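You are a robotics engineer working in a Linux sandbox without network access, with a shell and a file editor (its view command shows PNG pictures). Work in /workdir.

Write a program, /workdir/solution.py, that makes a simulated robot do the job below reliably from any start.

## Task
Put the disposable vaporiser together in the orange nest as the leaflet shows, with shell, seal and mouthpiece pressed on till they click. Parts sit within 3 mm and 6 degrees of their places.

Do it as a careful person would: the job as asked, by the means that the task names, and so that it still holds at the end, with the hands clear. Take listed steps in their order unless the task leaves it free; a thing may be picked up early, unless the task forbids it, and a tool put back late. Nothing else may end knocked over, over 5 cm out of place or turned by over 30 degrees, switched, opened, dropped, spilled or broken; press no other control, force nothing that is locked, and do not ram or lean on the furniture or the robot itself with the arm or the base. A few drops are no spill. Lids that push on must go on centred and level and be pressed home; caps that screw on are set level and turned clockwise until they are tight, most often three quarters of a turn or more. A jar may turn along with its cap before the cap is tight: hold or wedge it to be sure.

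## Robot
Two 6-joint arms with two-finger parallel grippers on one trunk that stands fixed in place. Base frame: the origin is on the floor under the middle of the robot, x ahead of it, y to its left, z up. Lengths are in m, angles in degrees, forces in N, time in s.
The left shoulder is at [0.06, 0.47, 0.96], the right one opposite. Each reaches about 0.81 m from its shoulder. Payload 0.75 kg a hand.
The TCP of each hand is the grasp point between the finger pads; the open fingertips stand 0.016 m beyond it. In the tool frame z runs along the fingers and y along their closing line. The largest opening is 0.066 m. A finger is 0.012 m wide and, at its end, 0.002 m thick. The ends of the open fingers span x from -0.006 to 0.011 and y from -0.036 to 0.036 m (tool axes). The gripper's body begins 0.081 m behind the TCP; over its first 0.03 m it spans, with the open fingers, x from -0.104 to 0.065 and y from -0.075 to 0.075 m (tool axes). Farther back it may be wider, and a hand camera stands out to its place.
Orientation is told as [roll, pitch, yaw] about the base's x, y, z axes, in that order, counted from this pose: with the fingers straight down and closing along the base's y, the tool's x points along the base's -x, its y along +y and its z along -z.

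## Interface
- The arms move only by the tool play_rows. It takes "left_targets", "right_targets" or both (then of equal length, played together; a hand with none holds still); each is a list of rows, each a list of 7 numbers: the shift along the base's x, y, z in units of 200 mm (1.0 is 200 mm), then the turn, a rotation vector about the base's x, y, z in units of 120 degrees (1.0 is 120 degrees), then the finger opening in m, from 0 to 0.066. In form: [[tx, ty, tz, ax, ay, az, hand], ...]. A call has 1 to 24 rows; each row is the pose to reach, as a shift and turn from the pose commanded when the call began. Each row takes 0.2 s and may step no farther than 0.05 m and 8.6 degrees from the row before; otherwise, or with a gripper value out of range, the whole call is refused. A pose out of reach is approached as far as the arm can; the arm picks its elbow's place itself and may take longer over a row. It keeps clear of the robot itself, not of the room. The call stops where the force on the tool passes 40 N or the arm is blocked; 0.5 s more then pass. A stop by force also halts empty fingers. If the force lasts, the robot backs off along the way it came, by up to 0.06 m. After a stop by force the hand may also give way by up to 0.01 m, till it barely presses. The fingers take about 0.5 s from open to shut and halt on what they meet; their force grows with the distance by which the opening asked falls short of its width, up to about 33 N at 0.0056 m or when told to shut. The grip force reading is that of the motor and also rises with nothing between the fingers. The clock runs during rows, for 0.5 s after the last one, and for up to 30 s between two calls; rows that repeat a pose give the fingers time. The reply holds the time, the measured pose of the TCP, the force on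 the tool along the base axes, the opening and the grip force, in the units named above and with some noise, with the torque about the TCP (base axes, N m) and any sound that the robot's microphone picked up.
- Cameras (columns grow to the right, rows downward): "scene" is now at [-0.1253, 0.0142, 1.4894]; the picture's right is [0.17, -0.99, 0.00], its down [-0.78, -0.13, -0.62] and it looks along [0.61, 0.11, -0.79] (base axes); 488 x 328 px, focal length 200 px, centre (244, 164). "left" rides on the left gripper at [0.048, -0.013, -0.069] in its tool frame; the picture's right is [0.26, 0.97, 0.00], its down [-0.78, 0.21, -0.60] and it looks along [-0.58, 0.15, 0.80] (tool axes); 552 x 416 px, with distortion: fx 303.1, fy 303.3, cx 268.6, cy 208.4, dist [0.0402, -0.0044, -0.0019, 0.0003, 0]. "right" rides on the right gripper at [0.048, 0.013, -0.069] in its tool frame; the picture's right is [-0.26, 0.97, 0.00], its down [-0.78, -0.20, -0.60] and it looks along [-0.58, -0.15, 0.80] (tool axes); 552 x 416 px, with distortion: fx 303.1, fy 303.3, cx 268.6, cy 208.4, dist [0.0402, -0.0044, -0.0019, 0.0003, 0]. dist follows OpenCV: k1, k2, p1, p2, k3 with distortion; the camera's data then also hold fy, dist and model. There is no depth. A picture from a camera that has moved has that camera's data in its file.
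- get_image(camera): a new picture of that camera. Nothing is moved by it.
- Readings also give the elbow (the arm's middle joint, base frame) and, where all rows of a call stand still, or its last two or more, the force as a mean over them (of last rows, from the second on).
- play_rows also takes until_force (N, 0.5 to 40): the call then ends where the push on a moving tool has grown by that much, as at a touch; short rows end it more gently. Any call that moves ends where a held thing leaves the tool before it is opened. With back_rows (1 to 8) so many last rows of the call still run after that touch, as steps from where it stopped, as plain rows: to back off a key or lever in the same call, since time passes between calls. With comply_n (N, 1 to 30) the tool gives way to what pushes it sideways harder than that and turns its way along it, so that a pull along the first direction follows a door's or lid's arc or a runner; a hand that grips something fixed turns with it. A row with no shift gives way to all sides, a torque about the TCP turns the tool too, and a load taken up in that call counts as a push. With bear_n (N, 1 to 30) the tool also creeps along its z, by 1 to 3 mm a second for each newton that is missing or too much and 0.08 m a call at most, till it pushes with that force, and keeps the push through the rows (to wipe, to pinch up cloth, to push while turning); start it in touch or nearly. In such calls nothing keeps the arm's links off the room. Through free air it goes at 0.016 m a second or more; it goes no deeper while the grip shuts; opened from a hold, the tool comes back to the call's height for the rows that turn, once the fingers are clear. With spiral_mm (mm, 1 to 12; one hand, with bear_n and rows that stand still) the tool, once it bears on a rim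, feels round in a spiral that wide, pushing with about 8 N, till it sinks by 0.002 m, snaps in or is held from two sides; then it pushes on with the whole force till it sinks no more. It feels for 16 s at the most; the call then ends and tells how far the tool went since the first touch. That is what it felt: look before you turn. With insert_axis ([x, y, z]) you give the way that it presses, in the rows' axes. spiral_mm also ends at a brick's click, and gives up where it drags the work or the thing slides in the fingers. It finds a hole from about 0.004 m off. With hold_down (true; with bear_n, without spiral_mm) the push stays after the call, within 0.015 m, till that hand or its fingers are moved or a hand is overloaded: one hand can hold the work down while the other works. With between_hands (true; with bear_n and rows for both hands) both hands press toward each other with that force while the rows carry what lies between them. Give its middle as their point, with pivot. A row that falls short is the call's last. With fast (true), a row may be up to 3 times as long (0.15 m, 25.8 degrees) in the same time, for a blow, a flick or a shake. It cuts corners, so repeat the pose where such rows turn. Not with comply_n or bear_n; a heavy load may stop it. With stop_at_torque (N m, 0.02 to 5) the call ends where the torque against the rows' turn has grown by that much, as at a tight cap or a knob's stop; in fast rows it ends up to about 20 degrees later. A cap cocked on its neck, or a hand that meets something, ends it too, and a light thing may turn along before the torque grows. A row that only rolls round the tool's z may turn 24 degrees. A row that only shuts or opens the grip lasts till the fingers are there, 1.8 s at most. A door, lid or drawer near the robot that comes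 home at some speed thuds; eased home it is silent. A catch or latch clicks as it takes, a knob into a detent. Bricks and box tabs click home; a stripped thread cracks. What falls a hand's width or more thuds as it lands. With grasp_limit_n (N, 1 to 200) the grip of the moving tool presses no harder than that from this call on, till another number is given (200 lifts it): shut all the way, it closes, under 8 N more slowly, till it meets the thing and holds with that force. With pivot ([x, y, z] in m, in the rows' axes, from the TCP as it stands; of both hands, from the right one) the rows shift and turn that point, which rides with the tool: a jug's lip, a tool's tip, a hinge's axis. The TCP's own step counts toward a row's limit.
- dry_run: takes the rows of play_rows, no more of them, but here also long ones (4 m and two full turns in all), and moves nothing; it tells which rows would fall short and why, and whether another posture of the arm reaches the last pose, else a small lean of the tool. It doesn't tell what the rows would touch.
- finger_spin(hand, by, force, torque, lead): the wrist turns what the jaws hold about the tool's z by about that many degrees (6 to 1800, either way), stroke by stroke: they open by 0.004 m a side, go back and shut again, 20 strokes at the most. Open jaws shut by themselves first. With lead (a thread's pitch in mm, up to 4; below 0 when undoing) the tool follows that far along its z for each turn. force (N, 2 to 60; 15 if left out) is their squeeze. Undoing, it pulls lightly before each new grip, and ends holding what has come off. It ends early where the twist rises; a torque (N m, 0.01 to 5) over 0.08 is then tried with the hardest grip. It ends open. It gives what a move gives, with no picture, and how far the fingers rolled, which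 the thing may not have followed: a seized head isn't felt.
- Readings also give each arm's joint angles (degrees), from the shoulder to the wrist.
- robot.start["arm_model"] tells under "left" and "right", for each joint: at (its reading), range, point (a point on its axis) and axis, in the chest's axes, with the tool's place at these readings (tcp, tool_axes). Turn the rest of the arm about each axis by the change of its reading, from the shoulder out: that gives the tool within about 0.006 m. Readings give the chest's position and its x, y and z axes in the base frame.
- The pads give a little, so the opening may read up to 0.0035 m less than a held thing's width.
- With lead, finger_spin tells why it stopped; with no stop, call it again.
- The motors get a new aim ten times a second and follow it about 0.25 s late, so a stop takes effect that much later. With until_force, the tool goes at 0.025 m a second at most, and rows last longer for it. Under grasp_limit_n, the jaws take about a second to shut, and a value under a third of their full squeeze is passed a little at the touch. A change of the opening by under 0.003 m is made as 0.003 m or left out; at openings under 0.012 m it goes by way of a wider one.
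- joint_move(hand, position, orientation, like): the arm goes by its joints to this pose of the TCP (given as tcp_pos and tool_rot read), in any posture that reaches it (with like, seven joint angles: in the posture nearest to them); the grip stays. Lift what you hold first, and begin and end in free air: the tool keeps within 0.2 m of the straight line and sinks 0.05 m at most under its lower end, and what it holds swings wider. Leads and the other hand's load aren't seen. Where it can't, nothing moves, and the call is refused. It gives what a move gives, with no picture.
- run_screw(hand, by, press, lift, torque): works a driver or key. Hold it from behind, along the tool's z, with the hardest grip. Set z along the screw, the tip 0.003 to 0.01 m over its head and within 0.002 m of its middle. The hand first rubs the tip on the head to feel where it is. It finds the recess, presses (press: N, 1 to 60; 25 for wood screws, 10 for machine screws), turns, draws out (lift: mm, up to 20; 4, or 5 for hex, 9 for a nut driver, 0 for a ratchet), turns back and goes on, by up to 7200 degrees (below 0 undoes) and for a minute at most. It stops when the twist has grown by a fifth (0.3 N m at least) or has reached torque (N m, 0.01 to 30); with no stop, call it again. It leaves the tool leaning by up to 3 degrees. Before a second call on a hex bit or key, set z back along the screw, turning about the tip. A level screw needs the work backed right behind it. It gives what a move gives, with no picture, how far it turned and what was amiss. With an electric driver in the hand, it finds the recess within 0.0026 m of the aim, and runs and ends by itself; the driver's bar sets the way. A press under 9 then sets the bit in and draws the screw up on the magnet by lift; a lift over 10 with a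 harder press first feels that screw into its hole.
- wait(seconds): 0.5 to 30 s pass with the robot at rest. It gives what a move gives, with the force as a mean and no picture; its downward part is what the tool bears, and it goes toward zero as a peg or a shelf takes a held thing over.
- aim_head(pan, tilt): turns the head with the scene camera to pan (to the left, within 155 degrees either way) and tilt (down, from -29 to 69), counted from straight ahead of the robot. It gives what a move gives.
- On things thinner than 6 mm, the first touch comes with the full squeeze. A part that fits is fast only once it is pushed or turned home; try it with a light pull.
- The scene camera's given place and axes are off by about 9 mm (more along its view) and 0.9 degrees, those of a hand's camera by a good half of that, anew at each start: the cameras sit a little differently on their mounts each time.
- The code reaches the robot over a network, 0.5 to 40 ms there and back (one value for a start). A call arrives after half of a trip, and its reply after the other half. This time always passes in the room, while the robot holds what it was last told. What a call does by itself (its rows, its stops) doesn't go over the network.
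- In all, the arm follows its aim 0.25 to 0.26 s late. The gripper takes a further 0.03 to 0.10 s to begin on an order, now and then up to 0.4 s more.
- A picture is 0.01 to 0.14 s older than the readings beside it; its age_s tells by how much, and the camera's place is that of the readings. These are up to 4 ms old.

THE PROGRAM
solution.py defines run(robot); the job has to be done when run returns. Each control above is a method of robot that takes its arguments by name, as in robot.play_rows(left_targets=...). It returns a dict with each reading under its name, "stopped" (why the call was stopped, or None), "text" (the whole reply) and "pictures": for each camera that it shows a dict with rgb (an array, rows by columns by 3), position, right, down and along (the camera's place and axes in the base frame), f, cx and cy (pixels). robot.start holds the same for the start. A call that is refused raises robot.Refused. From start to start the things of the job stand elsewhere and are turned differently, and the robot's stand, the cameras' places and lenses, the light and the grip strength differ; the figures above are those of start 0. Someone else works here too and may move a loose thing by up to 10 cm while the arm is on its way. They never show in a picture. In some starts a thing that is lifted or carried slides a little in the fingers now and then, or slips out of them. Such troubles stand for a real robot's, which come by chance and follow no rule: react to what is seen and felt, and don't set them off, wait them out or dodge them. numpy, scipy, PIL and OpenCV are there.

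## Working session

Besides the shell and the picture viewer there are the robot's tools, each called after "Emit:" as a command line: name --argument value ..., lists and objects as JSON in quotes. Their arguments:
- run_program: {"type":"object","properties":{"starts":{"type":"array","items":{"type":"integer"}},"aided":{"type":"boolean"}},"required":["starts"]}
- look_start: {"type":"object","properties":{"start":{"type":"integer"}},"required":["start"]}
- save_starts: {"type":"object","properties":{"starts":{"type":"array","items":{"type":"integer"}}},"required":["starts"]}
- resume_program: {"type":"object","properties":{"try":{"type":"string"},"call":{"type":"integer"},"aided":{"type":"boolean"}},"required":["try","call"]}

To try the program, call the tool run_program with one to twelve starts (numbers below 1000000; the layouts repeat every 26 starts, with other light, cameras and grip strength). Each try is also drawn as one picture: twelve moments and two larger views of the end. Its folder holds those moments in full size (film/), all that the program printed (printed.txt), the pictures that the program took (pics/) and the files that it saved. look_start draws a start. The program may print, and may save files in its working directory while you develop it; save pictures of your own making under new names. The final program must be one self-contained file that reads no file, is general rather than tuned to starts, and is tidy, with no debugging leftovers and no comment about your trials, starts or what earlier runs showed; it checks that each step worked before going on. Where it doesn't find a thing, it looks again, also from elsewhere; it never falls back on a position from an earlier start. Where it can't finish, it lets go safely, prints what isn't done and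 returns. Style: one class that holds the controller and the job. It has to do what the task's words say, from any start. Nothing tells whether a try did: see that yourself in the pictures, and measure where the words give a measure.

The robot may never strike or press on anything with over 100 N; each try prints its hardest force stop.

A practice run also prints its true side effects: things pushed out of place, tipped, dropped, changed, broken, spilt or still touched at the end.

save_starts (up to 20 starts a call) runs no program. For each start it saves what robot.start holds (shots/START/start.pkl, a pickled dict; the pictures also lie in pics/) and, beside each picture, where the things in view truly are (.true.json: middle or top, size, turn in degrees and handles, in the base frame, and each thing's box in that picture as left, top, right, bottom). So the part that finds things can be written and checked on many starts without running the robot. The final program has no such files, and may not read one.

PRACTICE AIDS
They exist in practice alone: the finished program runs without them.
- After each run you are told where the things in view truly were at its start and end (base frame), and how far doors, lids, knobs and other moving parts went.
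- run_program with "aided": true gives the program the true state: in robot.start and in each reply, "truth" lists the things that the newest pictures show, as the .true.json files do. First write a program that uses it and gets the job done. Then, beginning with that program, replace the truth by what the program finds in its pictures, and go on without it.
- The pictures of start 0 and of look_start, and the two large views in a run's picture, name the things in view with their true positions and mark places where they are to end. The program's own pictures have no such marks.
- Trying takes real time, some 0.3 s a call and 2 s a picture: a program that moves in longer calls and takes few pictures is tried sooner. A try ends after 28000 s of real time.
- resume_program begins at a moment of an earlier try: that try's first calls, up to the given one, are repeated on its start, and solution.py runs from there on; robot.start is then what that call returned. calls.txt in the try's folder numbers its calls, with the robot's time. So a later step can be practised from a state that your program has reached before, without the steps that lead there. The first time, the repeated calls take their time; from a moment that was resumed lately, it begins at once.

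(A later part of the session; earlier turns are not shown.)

```bash
cd /workdir; cat src/f_find.py src/g_plan.py
```

```text
    # ---- finding things

    def spots(self, hand, picture, mask):
        """Places on the bench that the thick patches of a mask cover, the thickest first."""
        camera, spots = self.camera(hand), []
        thickness = cv2.distanceTransform(np.pad(np.uint8(mask), 1), cv2.DIST_L2, 3)[1:-1:2, 1:-1:2]
        rows, columns = np.nonzero(thickness > 3)
        sight = rays(picture, 2. * np.c_[columns, rows]) @ camera[:3, :3].T
        depth = (12 * MM - camera[Z, 3]) / np.minimum(sight[:, Z], -.1)
        points, thickness = camera[:3, 3] + depth[:, None] * sight, thickness[rows, columns] * depth / picture.f
        thickness *= (points[:, X] > BENCH_FRONT) & (clearance(points[:, None], 0, FURNITURE) > 0) & (depth < .38)
        while len(spots) < 12 and thickness.max(initial=0) > 4 * MM:
            spots.append(points[thickness.argmax()])
            thickness[norm(points - spots[-1], axis=1) < 22 * MM] = 0
        return spots

    def find_station(self, hand):
        """Find the orange nest, which fixes the station's frame."""
        guess = self.anchor['station']
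        for x, y, distance in [(0, 0, .32), (-.05, .12, .34), (0, -.1, .34), (-.05, 0, .26), (0, .2, .3)]:
            if not self.view(hand, np.array([x, y, 0]), distance):
                continue
            picture = self.snap(hand)
            orange = cv2.morphologyEx(np.uint8(picture.match[ORANGE] > .5), cv2.MORPH_CLOSE, np.ones((29, 29)))
            for spot, yaw in product(self.spots(hand, picture, orange)[:4], (0, -12, 12)):
                self.anchor['station'] = guess @ shift(*spot[:2]) @ spin(Z, yaw * DEG)
                self.restart('station', spread(np.array([8, 8, 1]), np.array([.2, .2, 3])))
                if self.measure(hand, picture, 'fixture'):
                    return
            self.anchor['station'] = guess
        raise Stuck('the nest was not found')

    def calibrate(self, hand):
        """Learn an arm's errors by looking at the fixture from several sides."""
        side, seen = SIDE[hand], 0
        for distance, x, y, yaw in [(.26, 0, .3, 0), (.2, 0, 0, 90), (.2, .7, .2, 0), (.19, .3, .8, -70),
                                    (.17, .5, .5, 60), (.17, 0, .2, 150), (.2, .2, 1.2, 90), (.22, 1.2, 0, -30)]:
            if self.view(hand, np.array([0, .03, .01]), distance, (x, y * side, -1), yaw * side * DEG):
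                picture = self.snap(hand)
                seen += self.measure(hand, picture, 'fixture') & self.measure(hand, picture, 'fingers')
        if seen < 3:
            raise Stuck(f'the {hand} camera could not make out the nest')

    def tilts(self, name):
        """How a loose part may lie: as it was laid out, or anyhow once it has fallen."""
        return PARTS[name].tilts[:None if name in self.fallen else 1]

    def identify(self, hand, picture, spot, names):
        """Which of the named parts may lie near a spot, and how: a list of (score, name, pose)."""
        camera, guesses, fits = self.camera(hand), [], []
        scene = {name: body for name, body in self.scene(hand).items() if name not in names}
        radius = int(14 * MM * picture.f / norm(spot - camera[:3, 3]))
        for name in names:
            mesh = MESHES[name]
            coloured = mesh.corners[np.unique(mesh.faces[mesh.colours == PARTS[name].colour])]
            coloured = np.array([coloured.min(0), coloured.max(0)])
            for tilt in self.tilts(name):
                for yaw in range(0, 360 if tilt % 180 else 180, 15):
                    patch = carry(resting(name, tilt, yaw=yaw * DEG), coloured)[:, :2].mean(0)
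                    pose = inv(camera) @ resting(name, tilt, *spot[:2] - patch, yaw * DEG)
                    moved, score = slide(picture, {**scene, name: (mesh, pose)}, name, radius)
                    sight = rays(picture, project(picture, pose[None, :3, 3]) + moved)[0]
                    pose[:3, 3] = sight * (camera[Z, :3] @ pose[:3, 3]) / (camera[Z, :3] @ sight)
                    guesses.append((score, name, tilt, yaw, pose))
        axes = np.kron(np.eye(2), camera[:3, :3])
        for _ in range(2 + len(guesses) // 12):
            score, name, tilt, yaw, pose = max(guesses, key=lambda guess: guess[0], default=[0] * 5)
            guesses = [g for g in guesses if g[1:3] != (name, tilt) or np.cos((g[3] - yaw) * DEG) < .8]
            if score < .45:
                break
            deviations = np.hypot(play_at_rest(name, camera @ pose, 1.5, 7), spread(np.array([0, 0, 2]), 2))
            found = fit(picture, {**scene, name: (MESHES[name], pose)}, name,
                        axes.T @ np.diag(deviations ** 2) @ axes, camera)
            if found.quality > .55:
                _, score = slide(picture, {**scene, name: (MESHES[name], found.pose)}, name, 1)
                fits.append((found.merit + 2 * score - .02 * found.surprise, name, camera @ found.pose))
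                self.note(found, score, *fits[-1])
        return fits

    def note(self, *a):
        pass

    def scan(self, hand, wanted):
        """Take a picture and look in it for the wanted parts; only one in full view counts."""
        picture = self.orient(hand)
        bare = cv2.dilate(paint(picture, self.scene(hand)), np.ones((5, 5))) == 0
        for colour in {PARTS[name].colour for name in wanted}:
            colours = (DARK, WHITE) if colour in (DARK, WHITE) else (colour,)
            alike = [name for name in PARTS if PARTS[name].colour in colours and name not in self.home]
            mask = cv2.morphologyEx(np.uint8(picture.match[colour] > .5), cv2.MORPH_CLOSE, np.ones((5, 5))) & bare
            fits = [entry for spot in self.spots(hand, picture, mask)
                    for entry in self.identify(hand, picture, spot, alike)]
            while fits:
                score, name, pose = max(fits, key=lambda entry: entry[0])
                fits = [entry for entry in fits if norm((entry[2] - pose)[:3, 3]) > 22 * MM]
                pixels = project(picture, carry(inv(self.camera(hand)) @ pose, box_points(.8 * PARTS[name].half)))
                shown = cv2.remap(np.float32(bare), np.float32([pixels]), None, cv2.INTER_NEAREST).mean()
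                self.note(name, pose, shown, score)
                if name in wanted and name not in self.holder and shown > .7 and score > 1.6:
                    pose = come_to_rest(name, pose)
                    self.believe(name, pose, play_at_rest(name, pose, 4, 5))
                    if not self.measure(hand, picture, name):
                        del self.holder[name]

    def nearer_hand(self, point):
        return 'left' if carry(self.local('station'), np.array([point]))[0, Y] > -.02 else 'right'

    def search(self, names, near=None):
        """Look over the bench till the parts are found, first closely at a point if one is given.

        If one round does not find them, they may have tumbled, or lie where another part was taken to be.
        """
        def sweep(views, sought):
            for name in sought:
                self.holder.pop(name, None)
            for distance, toward, spot in views:
                if set(names) <= set(self.holder):
                    break
                if self.view(self.nearer_hand(spot), spot, distance, toward):
                    self.scan(self.working, [name for name in sought if name not in self.holder])
            return [name for name in names if name not in self.holder]

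        spots, close = [np.array([x, y, 0]) for y in (.24, .08, -.08, -.24, -.38, .38) for x in (-.13, .03)], []
        if near is not None:
            spots = sorted([near * [1, 1, 0], *spots], key=lambda spot: norm(spot - near))
            close = [(.17, toward, spots[0]) for toward in [(0, 0, -1), (.5, .3, -1), (0, -.5, -1)]]
        wide, *slanted = ([(distance, toward, spot) for spot in spots] for distance, toward in
                          [(.26, (0, 0, -1)), (.2, (.4, .3, -1)), (.22, (.1, -.5, -1))])
        missing = sweep(close[:1] + wide[:1] + close[1:] + wide[1:], names)
        if missing:
            others = [name for name in self.holder if not self.holder[name] and not in_fixture(self.where(name))]
            self.fallen.update(missing)
            missing = sweep(close + slanted[0] + slanted[1] + wide, missing + others)
            self.holder.update(dict.fromkeys(others))
        if missing:
            raise Stuck(f'the {" and the ".join(missing)} could not be found')

    def locate(self, name):
        """Make sure of where a part is that no hand holds."""
        spot = self.where(name)[:3, 3]
        if in_fixture(self.where(name)):
            hand = self.working or self.nearer_hand(spot)
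            for toward in [(.7, 0, -1), (.4, .8, -1), (.4, -.8, -1)]:
                if self.view(hand, spot, .15, toward) and self.look(hand, name, .5):
                    return
        self.search([name], spot)

    def prepare(self):
        for hand in SIDE:
            self.take_command(hand)
        for hand in SIDE:
            self.park(hand)
        for hand in SIDE:
            picture = self.snap(hand)
            self.measure(hand, picture, 'fingers')
            grey = picture.rgb[cv2.erode(paint(picture, {'fingers': self.scene(hand)['fingers']}), np.ones((15, 15))) > 0]
            tint = np.median((grey + 1) / (grey.mean(1, keepdims=True) + 1), 0)
            self.arms[hand].tint = np.clip(tint, .88, 1.12) ** .7
        self.find_station('left')
        self.believe('core', CORE_IN_HOLDER, spread(.5, .7))
        for hand in reversed(SIDE):
            self.calibrate(hand)
        self.search([name for name in PARTS if name != 'core'])

    # ---- planning

    def effort(self, name, hand, places, grasps, widths, spare=TAKE_GAP, rise=30 * MM):
        """How awkward it is to hold a part by each grasp at each place; infinite where it cannot be done."""
        if len(places) * len(grasps) > 20000:
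            return np.vstack([self.effort(name, hand, half, grasps, widths, spare, rise)
                              for half in np.array_split(places, 2)])
        poses = places[:, None] @ grasps
        cost = np.full(poses.shape[:2], np.inf)
        place, grasp = np.nonzero((poses[..., Z, Z] < -.35) & (np.abs(poses[..., Z, Y]) < .33))
        poses = poses[place, grasp]
        k = joint_margin(joints_for(hand, inv(SHOULDER[hand]) @ self.local('station') @ poses)) > -3 * DEG
        k &= (poses[:, Z, :3] @ HAND.points.T - HAND.room).min(1) + poses[:, Z, 3] > 0
        if not k.any():
            return cost
        place, grasp, poses = place[k], grasp[k], poses[k]
        stages = np.array([poses, poses @ shift(z=-HOVER), shift(z=rise) @ poses])
        q = self.joints(hand, stages)
        margin = joint_margin(q).min(0)
        k = (margin > 2 * DEG) & (np.ptp(q, axis=0).max(1) < 60 * DEG)
        room, boxes = np.inf, self.obstacles(name)
        for stage, extra in [(0, 0), (0, spare), (1, spare)]:
            points = HAND.points + HAND.opens * (widths[grasp[k], None, None] + extra)
            room = np.minimum(room, clearance(carry(stages[stage, k], points), HAND.room, boxes, 10 * MM))
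        lean = np.arccos(-poses[k, Z, Z].clip(-1, 1))
        cost[place[k], grasp[k]] = np.where(room > .5 * MM, (
            1.5 * lean ** 2 + 2 * np.exp(-margin[k] / (7 * DEG)) + 2 * np.exp(-room / (2.5 * MM))
            + 30 * poses[k, Z, Y] ** 2 + .1 * q[0, k, 5] ** 2 + .1 * q[0, k, 3] ** 2), np.inf)
        return cost

    def seats(self, name):
        """The poses that a part may end in: either way round, but the core as it stood in its holder."""
        turns = [0] if name == 'core' and name not in self.fallen else [0, np.pi]
        return PARTS[name].seat @ spin(Z, np.array(turns))

    def stops(self, name):
        """Free places on the bench where a part can be put down to be taken anew, and where it then lies.

        A fallen part may need turning over, so it may be put down on any side; a squat one may be
        let go aslant, to drop onto its foot.
        """
        part, spots = PARTS[name], []
        grid = np.array([[x, y, 0] for x in (-150, -115, -80) for y in range(-260, 261, 20)]) * MM
        room = np.min([distance(grid + [0, 0, pose[Z, 3]], pose, half) for pose, half in self.obstacles(name)], 0)
        for k in np.argsort(-room):
            if room[k] > norm(part.half) + 8 * MM and all(norm(grid[k] - spot) > 65 * MM for spot in spots):
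                spots.append(grid[k])
        tilts, step = [(part.tilts[0],) * 2], 20
        if name in self.fallen and part.half[Z] < 15 * MM:
            tilts = [(0, 0), (25, 0), (-25, 0), *((side * part.tilts[1],) * 2 for side in (1, -1))]
            step = 30
        return np.moveaxis([[resting(name, tilt, *spot[:2], yaw * DEG) for tilt in pair]
                            for pair in tilts for spot in spots for yaw in range(0, 360, step)], 1, 0)

    def routes(self, name):
        """The cost of getting a part home from each grasp of each hand, and from each stop.

        A grasp is dearer if it fails once the part has tipped a little in it, or if it has been tried before.
        """
        part, (stops, lies), held = PARTS[name], self.stops(name), []
        for hand in SIDE:
            cost = [self.effort(name, hand, self.seats(name), part.grasps @ spin(Y, tip * DEG), part.widths,
                                LEAVE_GAP, part.rims[0] + 15 * MM).min(0) for tip in (0, -4, 4)]
            held.append(2 * cost[0] + 1.5 * np.isinf(cost).sum(0))
        worn = np.tile(part.drawbacks * 1., (len(SIDE), 1))
        for hand, grasp in self.tried[name]:
            worn[list(SIDE).index(hand)] += 2 * ((part.grasps * grasp)[:, :3, :3].sum((1, 2)) > 2.9)
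        poses, index = np.unique(np.array([stops, lies]).reshape(-1, 4, 4), axis=0, return_inverse=True)
        effort = np.array([self.effort(name, hand, poses, part.grasps, part.widths) for hand in SIDE])
        putting, taking = np.split(effort[:, index.ravel()], 2, axis=1)
        held = held + worn
        for _ in range(3):
            rest = STOP_COST + (taking + held[:, None]).min((0, 2))
            held = np.minimum(held, (putting + rest[:, None]).min(1) + worn)
        return Record(held=held, stops=stops, rest=rest)

    def choose_grasp(self, name, routes):
        """The hand, grasp and width for taking a part up; at need the hand is canted or twisted to get at it."""
        part, place, options = PARTS[name], self.where(name)[None], []
        for (side, hand), cant, twist in product(enumerate(SIDE), (0, -14, 14), (0, -18, 18)):
            grasps = (part.grasps @ shift(z=15 * MM) @ spin(X, cant * DEG) @ spin(Z, twist * DEG)
                      @ shift(z=-(18 if cant else 15) * MM))
            cost = self.effort(name, hand, place, grasps, part.widths)[0] + routes.held[side]
            k = cost.argmin()
            options.append((cost[k] + 4 * bool(cant) + 3.5 * bool(twist), hand, grasps[k], part.widths[k]))
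        cost, *choice = min(options, key=lambda option: option[0])
        if cost == np.inf:
            raise Stuck(f'no way was found to take the {name}')
        return choice

    def choose_place(self, name, routes, aside):
        """Where to bring a held part next, and whether that is its seat; at need it is let go a little high."""
        hand, seats, options = self.holder[name], self.seats(name), []
        grip = inv(self.local(name))[None], np.array([self.gap(hand)])
        for spare in np.array([0, 2, 4, 7, 11]) * MM:
            cost = self.effort(name, hand, shift(z=spare) @ routes.stops, *grip)[:, 0] + routes.rest.clip(max=60)
            options.append((cost.min() + spare / MM, shift(z=spare) @ routes.stops[cost.argmin()], False))
            if spare < 5 * MM and not aside:
                cost = self.effort(name, hand, shift(z=spare) @ seats, *grip, LEAVE_GAP, PARTS[name].rims[0] + 15 * MM)
                options.append((2 * cost.min() + spare / MM, seats[cost.argmin()], True))
        cost, *choice = min(options, key=lambda option: option[0])
        if cost == np.inf:
            raise Stuck(f'no place was found for the {name}')
        return choice
```

```bash
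cd /workdir; cat src/h_work.py; cat dev.py
```

```text
    # ---- handling

    def gap(self, hand):
        return self.reading[f'{hand}_finger_gap']

    def take(self, name, routes):
        """Pick a part up."""
        hand, grasp, width = self.choose_grasp(name, routes)
        self.set_grip(hand, width + TAKE_GAP)
        self.travel(hand, self.joints(hand, self.where(name) @ grasp @ shift(z=-HOVER)))
        planned = self.where(name)
        for back in (HOVER / 2, 4 * MM):
            if not self.look(hand, name) or norm(between(planned, self.where(name)) / spread(8, 10)) > 1:
                raise Hitch(f'the {name} is not where it was')
            pose = self.where(name) @ grasp @ shift(z=-back)
            self.glide(hand, pose)
            self.steer(hand, pose, .5)
        self.look(hand, name)
        self.settle(hand, self.where(name) @ grasp, MM)
        self.tried[name].append((hand, grasp))
        self.set_grip(hand, 0)
        if not -6 * MM < self.gap(hand) - width < 4 * MM:
            self.open_up(hand, width + TAKE_GAP)
            raise Hitch(f'the {name} was missed')
        held, rise = inv(self.tool(hand)) @ self.where(name), self.rise_for(name)
        across = max(np.vstack([held[:3, :3].T, -held[:3, :3].T]), key=lambda axis: axis[Y])
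        squaring = np.r_[0, -held[Y, 3], 0, np.cross(across, [0, .7, 0])]
        deviations = spread(np.array([1, .5, 1]), np.array([1.5, 1, 1.5])) + .5 * np.abs(squaring)
        self.believe(name, nudge(held, squaring), deviations, hand)
        self.glide(hand, shift(z=rise) @ self.tool(hand))
        self.check_hold(name)

    def rise_for(self, name):
        """How far a part has to go straight up to be free of the nest or whatever it stands in."""
        place, part = self.where(name), PARTS[name]
        return max(30 * MM, (part.seat[Z, 3] + part.rims[0] + 10 * MM - place[Z, 3]) * at_nest(place))

    def check_hold(self, name):
        """See how a part lies in the fingers by now."""
        hand, before = self.holder[name], self.local(name)
        if self.gap(hand) < 8 * MM:
            raise Hitch(f'the {name} has left the fingers')
        self.look(hand, name)
        if norm(between(before, self.local(name)) / spread(7, 8)) > 1:
            raise Hitch(f'the {name} has slid in the fingers')

    def grip_at(self, name, place):
        """The tool pose that puts a held part at a place."""
        return place @ inv(self.local(name))

    def open_up(self, hand, gap):
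        self.set_grip(hand, gap)
        self.glide(hand, self.tool(hand) @ shift(z=-HOVER / 2))

    def let_go(self, name, place):
        hand = self.holder[name]
        self.believe(name, place, spread(.6, .6))
        self.open_up(hand, self.gap(hand) + LEAVE_GAP)

    def held_up(self, hand, pose):
        """Whether something keeps the tool from coming down to a pose, going by its lag and the force."""
        return (self.tool(hand) - pose)[Z, 3] / MM + (self.reading[f'{hand}_wrist_force'][Z] - 2) / 3 > 4

    def circle(self, hand, pose, radius):
        """Feel round a pose, spiralling out and back in."""
        angle = np.linspace(0, 4 * np.pi, 21)[1:]
        out = radius * np.sin(angle / 4)
        poses = shift(out * np.cos(angle), out * np.sin(angle)) @ nudge(pose, self.arms[hand].trim)
        self.follow(hand, self.joints(hand, poses))

    def lower(self, name, place, start, end, enough):
        """Lower a held part over a place in short steps till it meets something; tells if it got low enough.

        Where it is held up too early, it bears lightly on that rim and feels round for the way in.
        """
        def arrived():
            return (self.where(name) - place)[Z, 3] < enough or self.has_clicked(name)

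        hand = self.holder[name]
        for height in np.linspace(start, end, int((start - end) / (3 * MM)) + 2)[1:]:
            pose = self.grip_at(name, shift(z=height) @ place)
            self.glide(hand, pose)
            for radius in (2 * MM, 4 * MM):
                if self.held_up(hand, pose) and not arrived():
                    self.circle(hand, pose, radius)
            if self.held_up(hand, pose):
                break
            self.steer(hand, pose, np.array([.3, .3, 0, .3, .3, .3]))
        return arrived()

    def put_down(self, name, place):
        hand = self.holder[name]
        self.travel(hand, self.joints(hand, self.grip_at(name, shift(z=25 * MM) @ place)))
        self.check_hold(name)
        self.glide(hand, self.grip_at(name, shift(z=8 * MM) @ place))
        self.lower(name, place, 8 * MM, -MM, np.inf)
        self.let_go(name, place)

    def pass_rim(self, name, seat, rim, goal):
        """Get a held part past a rim and down to the height goal; where it is stopped, lift it and aim anew."""
        hand, above = self.holder[name], rim + 5 * MM
        for _ in range(3):
            self.glide(hand, self.grip_at(name, shift(z=above) @ seat))
            self.check_hold(name)
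            self.settle(hand, self.grip_at(name, shift(z=above) @ seat), .8 * MM)
            if self.lower(name, seat, above, goal or -3 * MM, goal + 3.5 * MM):
                return
            self.doubt(name, SLIPPED / 4)
        del self.home[-1:]
        raise Hitch(f'the {name} does not go in')

    def insert(self, name, seat):
        """Line a held part up over its seat and slide it in."""
        hand, rims = self.holder[name], PARTS[name].rims
        self.travel(hand, self.joints(hand, self.grip_at(name, shift(z=rims[0] + 15 * MM) @ seat)))
        self.check_hold(name)
        for rim, goal in zip(rims, [*(rims[1:] + 5 * MM), 0]):
            self.pass_rim(name, seat, rim, goal)
        self.let_go(name, seat)

    def press(self, name):
        """Push on a seated part with the fingertips, ever harder, till it clicks."""
        part, place = PARTS[name], self.where(name)
        gaps = np.full(len(part.presses), part.press_gap)
        cost = np.array([self.effort(name, hand, (shift(z=5 * MM) @ place)[None], part.presses, gaps, 0)[0]
                         for hand in SIDE])
        if cost.min() == np.inf:
            raise Stuck(f'the {name} is out of reach')
        side, k = np.unravel_index(cost.argmin(), cost.shape)
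        hand = list(SIDE)[side]
        self.travel(hand, self.joints(hand, shift(z=30 * MM) @ place @ part.presses[k]))
        self.look(hand, name)
        self.set_grip(hand, part.press_gap)
        self.glide(hand, shift(z=6 * MM) @ self.where(name) @ part.presses[k])
        self.look(hand, name)
        pose = self.where(name) @ part.presses[k]
        self.settle(hand, shift(z=6 * MM) @ pose, .7 * MM)
        self.glide(hand, pose)
        q = self.arms[hand].aim
        frames = links(hand, q)
        lead = joint_torques(hand, frames, (frames[-1] @ shift(z=17 * MM))[:3, 3], [0, 0, -1]) / JOINT_STIFFNESS
        for force in range(4, 35, 3):
            self.follow(hand, [q + force * lead])
            if self.has_clicked(name) or self.reading[f'{hand}_wrist_force'][Z] > 32:
                break
        self.glide(hand, shift(z=25 * MM) @ pose)
        self.set_grip(hand, WIDE_OPEN)
        if not self.has_clicked(name):
            raise Hitch(f'the {name} did not click')

    # ---- the steps

    def nearest_seat(self, name):
        return min(self.seats(name), key=lambda seat: norm(between(seat, self.where(name))))

    def has_clicked(self, name):
        return 0 < PARTS[name].clicks <= self.clicks

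    def is_seated(self, name):
        """Whether a part is in its seat; one that has clicked is fast to the stack and cannot be set right."""
        if self.has_clicked(name) and not at_nest(self.where(name)):
            raise Stuck('the stack has left the nest')
        return self.has_clicked(name) or norm(between(self.nearest_seat(name), self.where(name)) / spread(3, 6)) < 1

    def loose(self):
        return [name for name in PARTS if name not in self.home]

    def recover(self):
        """After a hitch, lift a halted or laden hand clear, and note a part that has left the fingers."""
        for hand, arm in self.arms.items():
            name = self.held(hand)
            place = self.where(name) if name else None
            if arm.halted or name and at_nest(place):
                with suppress(Hitch):
                    self.glide(hand, shift(z=self.rise_for(name) if name else 30 * MM) @ self.tool(hand))
            if arm.halted:
                self.take_command(hand)
            if name and self.gap(hand) < 8 * MM:
                self.believe(name, self.nearest_seat(name) if at_nest(place) else place, spread(2, 3))
                self.fallen.add(name)
                del self.home[-1:]

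    def advance(self):
        """Look what has become of the part that is due, and make the next move."""
        self.home = [name for name in self.home if PARTS[name].clicks <= self.clicks]
        due, *later = self.loose()
        name = self.held('left') or self.held('right')
        if not name:
            self.locate(due)
            if self.is_seated(due):
                if self.clicks < PARTS[due].clicks:
                    return self.press(due)
                self.believe(due, self.nearest_seat(due), spread(.5, .4))
                return self.home.append(due)
            name = next((other for other in later if norm(self.where(other)[:2, 3]) < 60 * MM), due)
            if name != due:
                self.locate(name)
        routes = self.routes(name)
        if not self.holder[name]:
            self.take(name, routes)
        place, home = self.choose_place(name, routes, aside=name != due)
        return (self.insert if home else self.put_down)(name, place)

    def assemble(self):
        hitches = []
        for _ in range(60):
            try:
                self.advance()
            except Hitch as hitch:
                hitches.append(str(hitch))
                self.recover()
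            if not self.loose():
                return
        raise Stuck(', '.join(dict.fromkeys(hitches)) or 'the parts would not stay in place')

    def withdraw(self):
        """Lay down whatever is still held and take the hands away."""
        for hand in SIDE:
            with suppress(Stuck, self.robot.Refused):
                self.recover()
                name = self.held(hand)
                if name:
                    self.put_down(name, self.choose_place(name, self.routes(name), aside=True)[0])
        if self.working:
            with suppress(Stuck, self.robot.Refused):
                self.park(self.working)

    def run(self):
        try:
            self.prepare()
            self.assemble()
        except (Stuck, self.robot.Refused) as trouble:
            print(f'Stopped, as {trouble}.')
        self.withdraw()
        print(f'Not fitted: {", ".join(self.loose())}.' if self.loose() else 'The vaporiser is put together.')


def run(robot):
    VaporiserJob(robot).run()
"""development wrapper: logs overlays and states"""
import sys,os,pickle,time,copy
sys.path.insert(0,'/workdir')
import vape
from vape import *
np.set_printoptions(precision=2,suppress=True,linewidth=200)
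U=1/spread(1,1)
NAMES={'end cap':'end cap','core':'filled core','shell':'teal shell','seal':'top seal','mouthpiece':'mouthpiece'}
def overlay(job,hand,pic,names,sc=2,scene=None,gamma=.7,boxes=()):
    im=cv2.resize(np.uint8(255*(pic.rgb[:,:,::-1].clip(0,255)/255)**gamma),None,fx=sc,fy=sc,interpolation=cv2.INTER_CUBIC)
    scene=scene or job.scene(hand); cam=job.camera(hand)
    for n in names:
        if n not in scene: continue
        e=visible_edges(pic,scene,n,cam)
        if e is None: continue
        for p in (e.pixels+.5)*sc-.5: cv2.circle(im,(int(p[0]*4+.5),int(p[1]*4+.5)),3,(255,0,255),-1,cv2.LINE_AA,2)
    for T,h in boxes:
        c=np.array(list(product(*[(-a,a) for a in h]))); P=carry(inv(cam)@T,c)
        for i in range(8):
            for b in(1,2,4):
                if i&b: continue
                L=np.linspace(P[i],P[i|b],40); L=L[L[:,2]>.03]
                if len(L)>1: cv2.polylines(im,[np.int32(project(pic,L)*sc)],False,(0,255,255),1,cv2.LINE_AA)
    return im
class Tap:
    def __init__(s,r): s.r=r; s.start=r.start; s.Refused=getattr(r,'Refused',Exception); s.shot=None; s.truth={}; s.n=0; s.note(r.start)
    def note(s,rep):
        t=rep.get('truth') or []
        for q in (t.get('things',[]) if isinstance(t,dict) else t): s.truth[q['name']]=q
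    def __getattr__(s,k):
        f=getattr(s.r,k)
        def g(**kw):
            rep=f(**kw); s.n+=1; s.note(rep)
            if k=='get_image': s.shot=rep['pictures'][kw['camera']]
            if rep.get('stopped') or any(w in rep['text'].lower() for w in('sound','click','thud','heard','hear ','short')): 
                t='  [c%d %s] '%(s.n,k)+' / '.join(l for l in rep['text'].split('\n') if not l.startswith(('left','right','chest','head pan','clock')))[:300]; open('log.txt','a').write(t+'\n')
                if 'heard: snap' not in t: print(t[:150])
            return rep
        return g
class Dev(VaporiserJob):
    verbose=False; true_station=None
    def __init__(s,robot):
        super().__init__(Tap(robot)); s.log=[]; s.events=[]; os.makedirs('dbg',exist_ok=True)
    def mem(s): return copy.deepcopy({k:({a:b for a,b in v.items() if a not in('pictures','arm_model','truth')} if k=='reading' else v) for k,v in s.__dict__.items() if k not in('robot','log','events')})
    def snap(s,hand):
        p=super().snap(hand); s.k=getattr(s,'k',-1)+1
        pickle.dump(dict(hand=hand,shot={**s.robot.shot,'rgb':cv2.imencode('.png',s.robot.shot['rgb'])[1]},mem=s.mem(),truth=s.robot.truth,call=s.robot.n),open('dbg/%03d.pkl'%s.k,'wb')); return p
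    def match(s,hand,picture,name):
        f=super().match(hand,picture,name); s.fits=getattr(s,'fits',[])+[f]
        if f.points: f.step=between(s.in_view(hand,name),f.pose)
        return f
    def accept(s,hand,name,found,quality):
        ok=super().accept(hand,name,found,quality); F=[f for f in s.fits if f.points]; s.fits=[]
        if F:
            G=[F[0]]+[f for f in F[1:] if f is found or len(F)==2]
            s.say('  pic%d c%d %s %-10s %s '%(s.k,s.robot.n,hand[0],name,'ok ' if ok else 'BAD')+' || '.join('*'*(f is found and f is not F[0])+'n%d q%.2f m%.2f s%.1f %s'%(f.points,f.quality,f.merit,f.surprise,np.round(f.step*U,1)) for f in G)+s.err(name))
        return ok
    def circle(s,hand,pose,radius):
        super().circle(hand,pose,radius); s.say('    glide CIRCLE%.0f c%d miss%s F%s'%(radius*1e3,s.robot.n,np.round(between(pose,s.tool(hand))*U,1),np.round(s.reading[hand+'_wrist_force'])))
    def say(s,t,loud=False):
        open('log.txt','a').write(t+'\n')
        if loud or s.verbose: print(t)
    def err(s,n):
        if n not in s.holder or NAMES[n] not in s.robot.truth or s.true_station is None: return ''
        t=s.robot.truth[NAMES[n]]; W=s.where(n); tl=np.degrees(np.arccos(W[2,2].clip(-1,1))); dy=(np.degrees(np.arctan2(W[1,0],W[0,0]))-t['yaw']+90)%180-90
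        return ' ERR %s y%.0f t%.0f'%(np.round((W[:3,3]-np.array(t['centre'])+s.true_station[:3,3])*1e3,1),dy,tl-t['tilt'])
    def trace(s,k,a):
        n=a[0] if a and isinstance(a[0],str) else None; W=s.where(n) if n in s.holder else None
        s.say('%s %s c%d t%.0f pic%d %s'%(k.upper(),n or '',s.robot.n,s.reading['clock'],getattr(s,'k',0),'' if W is None else '%s at %s tilt%.0f'%(s.holder[n],np.round(W[:3,3]*1e3,1),np.degrees(np.arccos(W[2,2].clip(-1,1))))))
    def recover(s):
        if sys.exc_info()[1]: s.say('HITCH c%d pic%d %s'%(s.robot.n,s.k,sys.exc_info()[1]),True)
        super().recover()
    def advance(s):
        due=s.loose()[0]
        if due!=getattr(s,'due',None): s.due=due; s.ck(due.replace(' ',''))
        return super().advance()
    def prepare(s):
        if not s.resume(): super().prepare()
    def choose_grasp(s,n,r):
        h,g,w=super().choose_grasp(n,r); T=s.where(n)@g; s.say('  grasp %s lean%.0f w%.0f q%s'%(h,np.degrees(np.arccos(-T[2,2].clip(-1,1))),w*1e3,np.round(s.joints(h,T)/DEG))); return h,g,w
    def glide(s,hand,pose,*a,**k):
        r=super().glide(hand,pose,*a,**k); s.say('    glide c%d miss%s F%s%s'%(s.robot.n,np.round(between(pose,s.tool(hand))*U,1),np.round(s.reading[hand+'_wrist_force']),' TOUCH' if r else '')); return r
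    def true(s,name):
        t=s.robot.truth[NAMES[name]]; return shift(*t['centre'])@spin(Z,t['yaw']*DEG)@spin(X,t['tilt']*DEG)
    def ck(s,label):
        pickle.dump(dict(mem=s.mem(),n=s.robot.n,truth=s.robot.truth),open('ck_%s.pkl'%label,'wb')); s.say('CK %s call %d clock %.0f'%(label,s.robot.n,s.reading['clock']))
    def resume(s):
        import glob
        r=s.robot.start
        if r['clock']<1:
            try: c=s.true('core')[:3,3]; s.true_station=shift(c[0]+.01,c[1]-.13,.76)
            except KeyError: s.true_station=None
            return None
        best=None
        for f in glob.glob('/workdir/runs/*/ck_*.pkl'):
            d=pickle.load(open(f,'rb')); m=d['mem']['reading']; e=abs(m['clock']-r['clock'])*.001+sum(norm(np.subtract(m[h+'_tcp_pos'],r[h+'_tcp_pos'])) for h in SIDE)
            if best is None or e<best[0]: best=(e,f,d)
        e,f,d=best; print('RESUME',f,'%.4f'%e); s.__dict__.update(d['mem']); s.clicks=max([PARTS[n].clicks for n in s.home]+[0]); s.reading=r; s.robot.n=d['n']; s.robot.truth={**d['truth'],**s.robot.truth}; return f.split('ck_')[1][:-4]
    def st(s,label,hand,*names):
        r=s.reading; o='%-8s c%d F%s gap%.1f g%.0f'%(label,s.robot.n,np.round(r[hand+'_wrist_force']).astype(int),r[hand+'_finger_gap']*1e3,r[hand+'_gripper_force'])
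        for n in names:
            W=s.where(n); o+=' | %s bel %s yaw%.1f tilt%.1f'%(n[-5:],np.round(W[:3,3]*1e3,1),np.degrees(np.arctan2(W[1,0],W[0,0])),np.degrees(np.arccos(W[2,2].clip(-1,1))))
            t=s.robot.truth.get(NAMES[n])
            if t: o+=' TRUE %s yaw%.1f tilt%.1f'%(np.round((np.array(t['centre'])-s.true_station[:3,3])*1e3,1),t['yaw'],t['tilt'])
        print(o)
    def save(s): pickle.dump(s.events,open('events.pkl','wb'))
def _wrap(k):
    def g(s,*a,**kw):
        s.trace(k,a); return getattr(VaporiserJob,k)(s,*a,**kw)
    setattr(Dev,k,g)
for _k in ('take','put_down','insert','pass_rim','press','let_go','locate','search'): _wrap(_k)
def load(run,k):
    import glob
    d=pickle.load(open(glob.glob('/workdir/runs/'+('%03d_*'%run if isinstance(run,int) else '%03d_start%d'%run))[0]+'/dbg/%03d.pkl'%k,'rb')); j=VaporiserJob.__new__(VaporiserJob); j.__dict__.update(d['mem']); j.truth=d['truth']; j.__dict__.setdefault('tried',{n:[] for n in PARTS}); j.__dict__.setdefault('fallen',set())
    shot={**d['shot'],'rgb':cv2.imdecode(d['shot']['rgb'],1)}; j.shot=shot
    return j,d['hand'],develop(shot,j.arms[d['hand']].tint)
def grid(ims,cols):
    h=max(i.shape[0] for i in ims); w=max(i.shape[1] for i in ims); S=np.zeros(((len(ims)+cols-1)//cols*h,cols*w,3),np.uint8)
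    for k,i in enumerate(ims): r,c=divmod(k,cols); S[r*h:r*h+i.shape[0],c*w:c*w+i.shape[1]]=i
    return S
def report(j):
    for n in j.holder:
        if NAMES[n] not in j.robot.truth: continue
        T=j.true(n); E=j.local('station')@j.where(n); c=j.robot.core0 if hasattr(j.robot,'core0') else None
        T=inv(j.true_station)@T; d=min((between(T@spin(Z,a),j.where(n)) for a in(0,np.pi)),key=lambda d:norm(d[3:])); print('   ERR',n,d*U)
class DropDev(Dev):
    """practice only: lets each part fall on purpose to exercise the recovery"""
    def take(s,name,routes):
        super().take(name,routes); s.drops=getattr(s,'drops',[])
        if s.drops.count(name)<1:
            s.drops.append(name); h=s.holder[name]; R=np.random.default_rng(int(s.reading['clock']*10))
            for _ in range(200):
                T=nudge(s.tool(h),np.r_[0,0,0,R.normal(size=3)*.35]); T[:3,3]=R.uniform(-.1,-.05),R.uniform(-.15,.15),R.uniform(.08,.15); q=s.joints(h,T)
                if joint_margin(q)>.1 and s.room_for(h,T[None])[0]>.028: break
            s.travel(h,q); s.set_grip(h,WIDE_OPEN); s.set_grip(h,0); raise Hitch('test drop of the '+name)
    def search(s,names,near=None):
        try: super().search(names,near)
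        finally:
            for n in names:
                if n in s.fallen:
                    t=s.robot.truth[NAMES[n]]; s.say('FALLEN %s true %s yaw%.0f tilt%.0f%s'%(n,np.round((np.array(t['centre'])-s.true_station[:3,3])*1e3),t['yaw'],t['tilt'],s.err(n)),n not in getattr(s,'told',[])); s.told=getattr(s,'told',[])+[n]
```

```bash
cd /workdir; cat lg.sh; ./lg.sh 027 24 70 165 1 | cut -c1-220
```

```text
#!/bin/bash
# lg.sh run start from to [all]
f=$(printf "/workdir/runs/%03d_start%d/log.txt" $1 $2)
awk -v a=${3:-0} -v b=${4:-99999} -v all=${5:-0} '{if(match($0,/[ \[]c[0-9]+ /)){c=substr($0,RSTART+2,RLENGTH-3)+0} if(c>=a&&c<=b){ if(all==2|| (!($0~/ (fixture|fingers) +ok/) && (all==1||!($0~/glide/)))) print}}' $f | sed -E 's/ +/ /g; s/\[ /[/g; s/ \]/]/g; s/-0\. /0 /g; s/([0-9])\. /\1 /g' | cut -c1-200
 pic25 c73 r mouthpiece ok n85 q0.87 m0.74 s1.0 [-0.1 -0.2 1.5 -0.1 -0.3 -0.3] ERR [0.2 0.9 0.1] y-1 t0
CK endcap call 73 clock 206
LOCATE end cap c73 t206 pic25 None at [46.1 102.4 7.9] tilt0
SEARCH c73 t206 pic25 
 pic26 c77 l end cap ok n114 q0.53 m0.43 s2.6 [0.4 -0.1 0.6 0.7 0.3 0.9] ERR [0.3 -0.2 -0.4] y1 t1
TAKE end cap c77 t222 pic26 None at [46.3 101.8 7.6] tilt1
 grasp left lean10 w35 q[36 38 87 -3 47 -141.]
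 pic27 c81 l end cap ok n108 q0.62 m0.49 s3.9 [-0.7 -0.1 0.1 1 0.1 1.1] || n108 q0.63 m0.51 s3.0 [-0.8 -0.2 0.2 1.5 0 1.6] ERR [0.3 0.2 -0.4] y1 t1
 glide c82 miss[0 0.9 1.6 0.1 -0.1 0.2] F[1 -2 2.]
 pic28 c83 l end cap BAD n112 q0.00 m0.01 s0.2 [0 0.1 0 0 0 0.] || n90 q0.20 m0.12 s2.6 [15.1 -9.4 -4.1 -0.1 0.6 -1.4] ERR [-1.7 -82.8 -0.4] y-0 t1
HITCH c83 pic28 the end cap is not where it was
LOCATE end cap c83 t251 pic28 None at [46.3 102.2 7.6] tilt1
SEARCH c83 t251 pic28 
 pic29 c87 l end cap ok n109 q0.92 m0.59 s2.4 [1.7 0.3 0.6 -0.2 0.4 0.1] ERR [-0.2 0.4 -0.4] y-2 t0
TAKE end cap c87 t261 pic29 None at [47.8 185.4 7.6] tilt0
 grasp left lean0 w20 q[24 36 91 5 53 -70.]
 pic30 c91 l end cap ok n125 q0.74 m0.55 s2.6 [-0.2 0.9 -0.4 0.7 0 -0.1] || n125 q0.73 m0.56 s2.4 [-0.2 0.9 -0.4 1.2 0.1 -0.2] ERR [-0.3 -0.1 -0.] y-1 t0
 glide c92 miss[-0.3 2 -1.3 0.2 0.1 -0.1] F[-1 0 3.]
 pic31 c93 l end cap ok n128 q0.77 m0.51 s1.9 [-0.1 0.3 -0.4 0.6 0.1 -0.2] || n127 q0.77 m0.52 s2.0 [-0.1 0.3 -0.5 0.9 0.2 -0.4] ERR [-0.4 -0.2 0.2] y-1 t1
 glide c94 miss[0.2 0.2 -0.1 -0.1 0.1 -0.2] F[1 -1 2.]
 pic32 c95 l end cap ok n117 q0.68 m0.43 s2.5 [0 0.3 -0.7 0 0.5 -0.1] || n117 q0.71 m0.44 s2.3 [0.1 0.4 -1 0.1 0.9 -0.4] ERR [-0.5 -0.1 0.5] y-1 t1
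 glide c96 miss[0.9 -1.6 1 -0.2 -0.2 0.1] F[2 -1 2.]
 glide c97 miss[-0.9 0 -1.1 0 0 0.] F[-1 0 1.]
 glide c98 miss[0.3 -0.2 0.8 0.1 0.1 -0.] F[-3 1 1.]
 glide c100 miss[0.6 1 0.7 0 0 0.1] F[0 0 -4.]
 pic33 c101 l end cap ok n80 q0.78 m0.49 s0.6 [0 0 -0.4 0.3 -0.5 -0.3] || n80 q0.76 m0.49 s0.3 [0 0 -0.5 0.4 -0.5 -0.3] ERR [-0.3 1.2 0.7] y-0 t1
INSERT end cap c101 t293 pic33 left at [48.7 186.2 39.7] tilt1
 [c102 play_rows] heard: thud / stopped in row 22 (left hand): the held thing left the tool; the commanded pose is now the measured one
HITCH c102 pic33 the left arm was stopped
 glide c103 miss[0.9 -1 4.9 -0.5 -0.4 -0.] F[-4 4 -4.]
LOCATE end cap c104 t302 pic33 None at [12 -17.8 230.5] tilt19
SEARCH c104 t302 pic33 
 pic34 c107 l end cap ok n100 q0.81 m0.51 s0.9 [0 -0.1 0.4 0.2 0.1 0.2] ERR [-0.5 -0.4 -0.1] y1 t0
TAKE end cap c107 t306 pic34 None at [-120.5 -104.4 7.9] tilt0
 grasp left lean0 w20 q[62 51 61 5 68 -156.]
 pic35 c110 l end cap ok n126 q0.90 m0.59 s3.9 [-0.4 -1.1 2.1 -0.9 -1.1 0.5] || n126 q0.90 m0.60 s3.9 [-0.4 -1.1 2.2 -1.3 -1.3 0.6] ERR [-0.6 -0.5 -0.5] y-0 t1
 glide c111 miss[0.2 -0.9 -0.1 -0.1 0 0.1] F[-4 6 2.]
 pic36 c112 l end cap ok n116 q0.75 m0.56 s2.9 [-0.3 0 0.4 -1.1 -0.2 0.1] || n113 q0.76 m0.57 s2.7 [-0.3 0 0.5 -1.5 -0.3 0.2] ERR [-0.7 -0.4 -0.5] y-0 t1
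 glide c113 miss[0.8 -1 0.4 -0.3 -0.2 -0.] F[-2 5 1.]
 pic37 c114 l end cap ok n134 q0.82 m0.51 s2.4 [-0.1 0.4 0.3 -0.7 -0.1 0.3] || n134 q0.81 m0.51 s1.8 [-0.1 0.4 0.4 -1 -0.3 0.5] ERR [-0.8 -0.3 -0.5] y-1 t2
 glide c115 miss[-0.2 0.2 -0.1 -0.1 0.1 -0.3] F[-5 7 2.]
 glide c117 miss[-0.3 1.3 0.1 0 0.2 0.1] F[1 -2 -3.]
 pic38 c118 l end cap ok n86 q0.77 m0.48 s1.7 [0.1 0.4 0 -0.8 -0.3 -2.1] || n84 q0.76 m0.48 s0.7 [0.1 0.4 0.2 -1 -0.1 -2.4] ERR [-0.3 0.2 -0.3] y1 t3
INSERT end cap c118 t332 pic38 left at [-121.3 -102.8 37.7] tilt3
 pic39 c121 l end cap ok n83 q0.64 m0.40 s1.2 [0.1 0.1 0 -0.3 0.1 -0.4] || n77 q0.68 m0.46 s1.2 [0.1 0.9 -2.7 -0.8 -0.9 1.9] ERR [0 -1.1 -2.4] y1 t-3
PASS_RIM end cap c121 t341 pic39 left at [0 -0.1 44.6] tilt0
 glide c122 miss[-0.6 0.6 0.7 -0.2 -0.3 -0.2] F[1 -1 4.]
 pic40 c123 l end cap ok n79 q0.56 m0.38 s0.9 [0 0.1 -0.2 -0.1 -0.2 -0.1] || n68 q0.62 m0.45 s1.3 [0 0.8 -2.8 -0.4 -1.4 2.2] ERR [0.5 -0.6 -2.3] y2 t-3
 glide c124 miss[-1.5 0.9 -0.3 -0.1 0 -0.4] F[-1 1 -0.]
 glide c125 miss[-0.5 -0.1 -0.6 0.1 0.1 0.2] F[-7 7 0.]
 glide c126 miss[-0.4 -0.3 0.9 0.1 0 0.1] F[1 -1 3.]
 glide c127 miss[-0.5 1.2 -1.7 0.4 0.3 0.1] F[-4 3 2.]
 glide c128 miss[0.2 0.4 -0.5 0.2 0.2 0.1] F[-1 2 2.]
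 glide c129 miss[0.2 -0.3 1.1 0.1 0.1 0.1] F[-4 3 3.]
 glide c130 miss[-0.2 -1.2 0.6 0.1 0.1 -0.] F[-1 2 1.]
 glide c131 miss[-0.1 -0.9 0.6 0.1 0.1 -0.1] F[-1 0 2.]
 glide c132 miss[-0.3 -1.1 0.4 -0.1 -0.1 -0.1] F[2 -3 2.]
 glide c133 miss[0.1 -0.9 1.3 -0.2 -0.1 -0.] F[1 -3 2.]
 glide c134 miss[0 -1 1.5 -0.3 -0.1 -0.1] F[1 -2 7.]
LET_GO end cap c134 t358 pic40 left at [0 -1.1 12.5] tilt0
 glide c136 miss[2.9 0.7 0 -0.2 -0.2 0.2] F[2 -2 -3.]
LOCATE end cap c136 t361 pic40 None at [0 0 14.] tilt0
 pic41 c139 l end cap ok n86 q0.74 m0.49 s3.5 [-0.2 0.2 -0.8 2 -0.6 -0.1] || n86 q0.91 m0.53 s1.6 [-0.3 0.6 -4.5 4.1 -1.5 -0.6] ERR [-0.5 -0.2 0.6] y-0 t2
CK core call 139 clock 366
LOCATE core c139 t366 pic41 None at [-10 130 46.] tilt0
 pic42 c142 l core ok n183 q0.85 m0.65 s1.8 [0.1 0.3 -0.8 -0.3 -0.6 0.6] || n178 q0.88 m0.66 s0.3 [0.1 0.3 -1.2 0.1 -1.1 0.8] ERR [-0.4 -0.2 0.3] y-1 t0
TAKE core c142 t373 pic42 None at [-10.4 129.8 46.3] tilt0
 grasp left lean0 w32 q[34 28 95 4 57 33.]
 pic43 c145 l core ok n141 q0.93 m0.78 s2.1 [0.1 0 0.6 0.2 0 -0.8] || n150 q0.99 m0.79 s0.5 [-0.2 -0.2 1.1 0.6 0.4 -2.2] ERR [-0.2 -0.1 0.1] y-0 t0
 glide c146 miss[-0.1 -0.9 0.9 -0.1 0 -0.3] F[1 0 2.]
 pic44 c147 l core ok n205 q0.93 m0.78 s0.9 [0 0.1 0.3 0 0 -0.1] || n204 q0.95 m0.79 s0.1 [0 0 0.4 0.1 0.1 -0.2] ERR [-0.1 -0.1 -0.] y0 t0
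 glide c148 miss[0.9 -0.2 -0.1 0 -0.1 0.5] F[1 -1 2.]
 pic45 c149 l core ok n225 q0.94 m0.69 s1.0 [-0.1 0 0.1 0.3 0.2 0.] || n222 q0.93 m0.69 s0.1 [0 0 0.2 0.4 0.4 -0.] ERR [0 -0.2 -0.] y0 t0
 glide c150 miss[-0.1 0.4 -1.4 0.2 0.1 0.] F[1 -1 1.]
 glide c152 miss[-0.6 0.7 -0.5 0 0 0.1] F[0 0 -4.]
 pic46 c153 l core ok n197 q0.87 m0.62 s0.8 [-0.2 0 -0.1 0.5 -0.8 -0.4] || n198 q0.86 m0.62 s0.4 [-0.2 0 -0.1 0.5 -0.8 -0.3] ERR [0.2 -0.6 -0.6] y0 t1
INSERT core c153 t391 pic46 left at [-10.8 130.4 75.4] tilt1
 pic47 c155 l core ok n172 q0.37 m0.24 s1.8 [0 -0.2 0 -0.4 -0.3 0.5] || n168 q0.86 m0.54 s4.6 [0.3 -0.2 0.2 -0.4 -7.6 11.5] ERR [0.3 0.6 0.2] y0 t-1
PASS_RIM core c155 t395 pic47 left at [-1.7 1.6 78.2] tilt0
 glide c156 miss[-0.3 -0.5 -0.2 0 -0.1 0.2] F[0 -2 2.]
 pic48 c157 l core ok n166 q0.87 m0.57 s1.1 [-0.1 -0.1 0 0.3 -0.3 -0.] || n161 q0.82 m0.58 s0.8 [0 -0.5 1.5 2.6 -0.9 0.9] ERR [-0.1 -0.4 0.1] y0 t-1
 glide c158 miss[-0.2 0 -0.1 -0.1 -0.1 0.1] F[-5 5 -1.]
 glide c159 miss[-0.7 1.3 -2.3 0.4 0.2 0.] F[-2 2 3.]
 glide c160 miss[-0.9 -0.2 -2 0.1 0.3 0.1] F[-2 1 2.]
 glide c161 miss[0.6 -0.7 -0.4 0 -0.1 -0.2] F[1 0 2.]
 glide c162 miss[-0.3 -0.1 -1.2 -0.1 -0.1 -0.2] F[0 -1 2.]
 glide c163 miss[-0.2 0 0.2 -0.2 -0.1 0.] F[0 0 3.]
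 glide c164 miss[0.3 -0.5 2.9 -0.2 -0.2 0.] F[0 0 7.]
LET_GO core c164 t408 pic48 left at [0.4 -0.6 51.9] tilt0
```

```bash
cd /workdir; ./lg.sh 027 23 235 310 1 | cut -c1-220
```

```text
awk: fatal: cannot open file `/workdir/runs/023_start23/log.txt' for reading: No such file or directory
```

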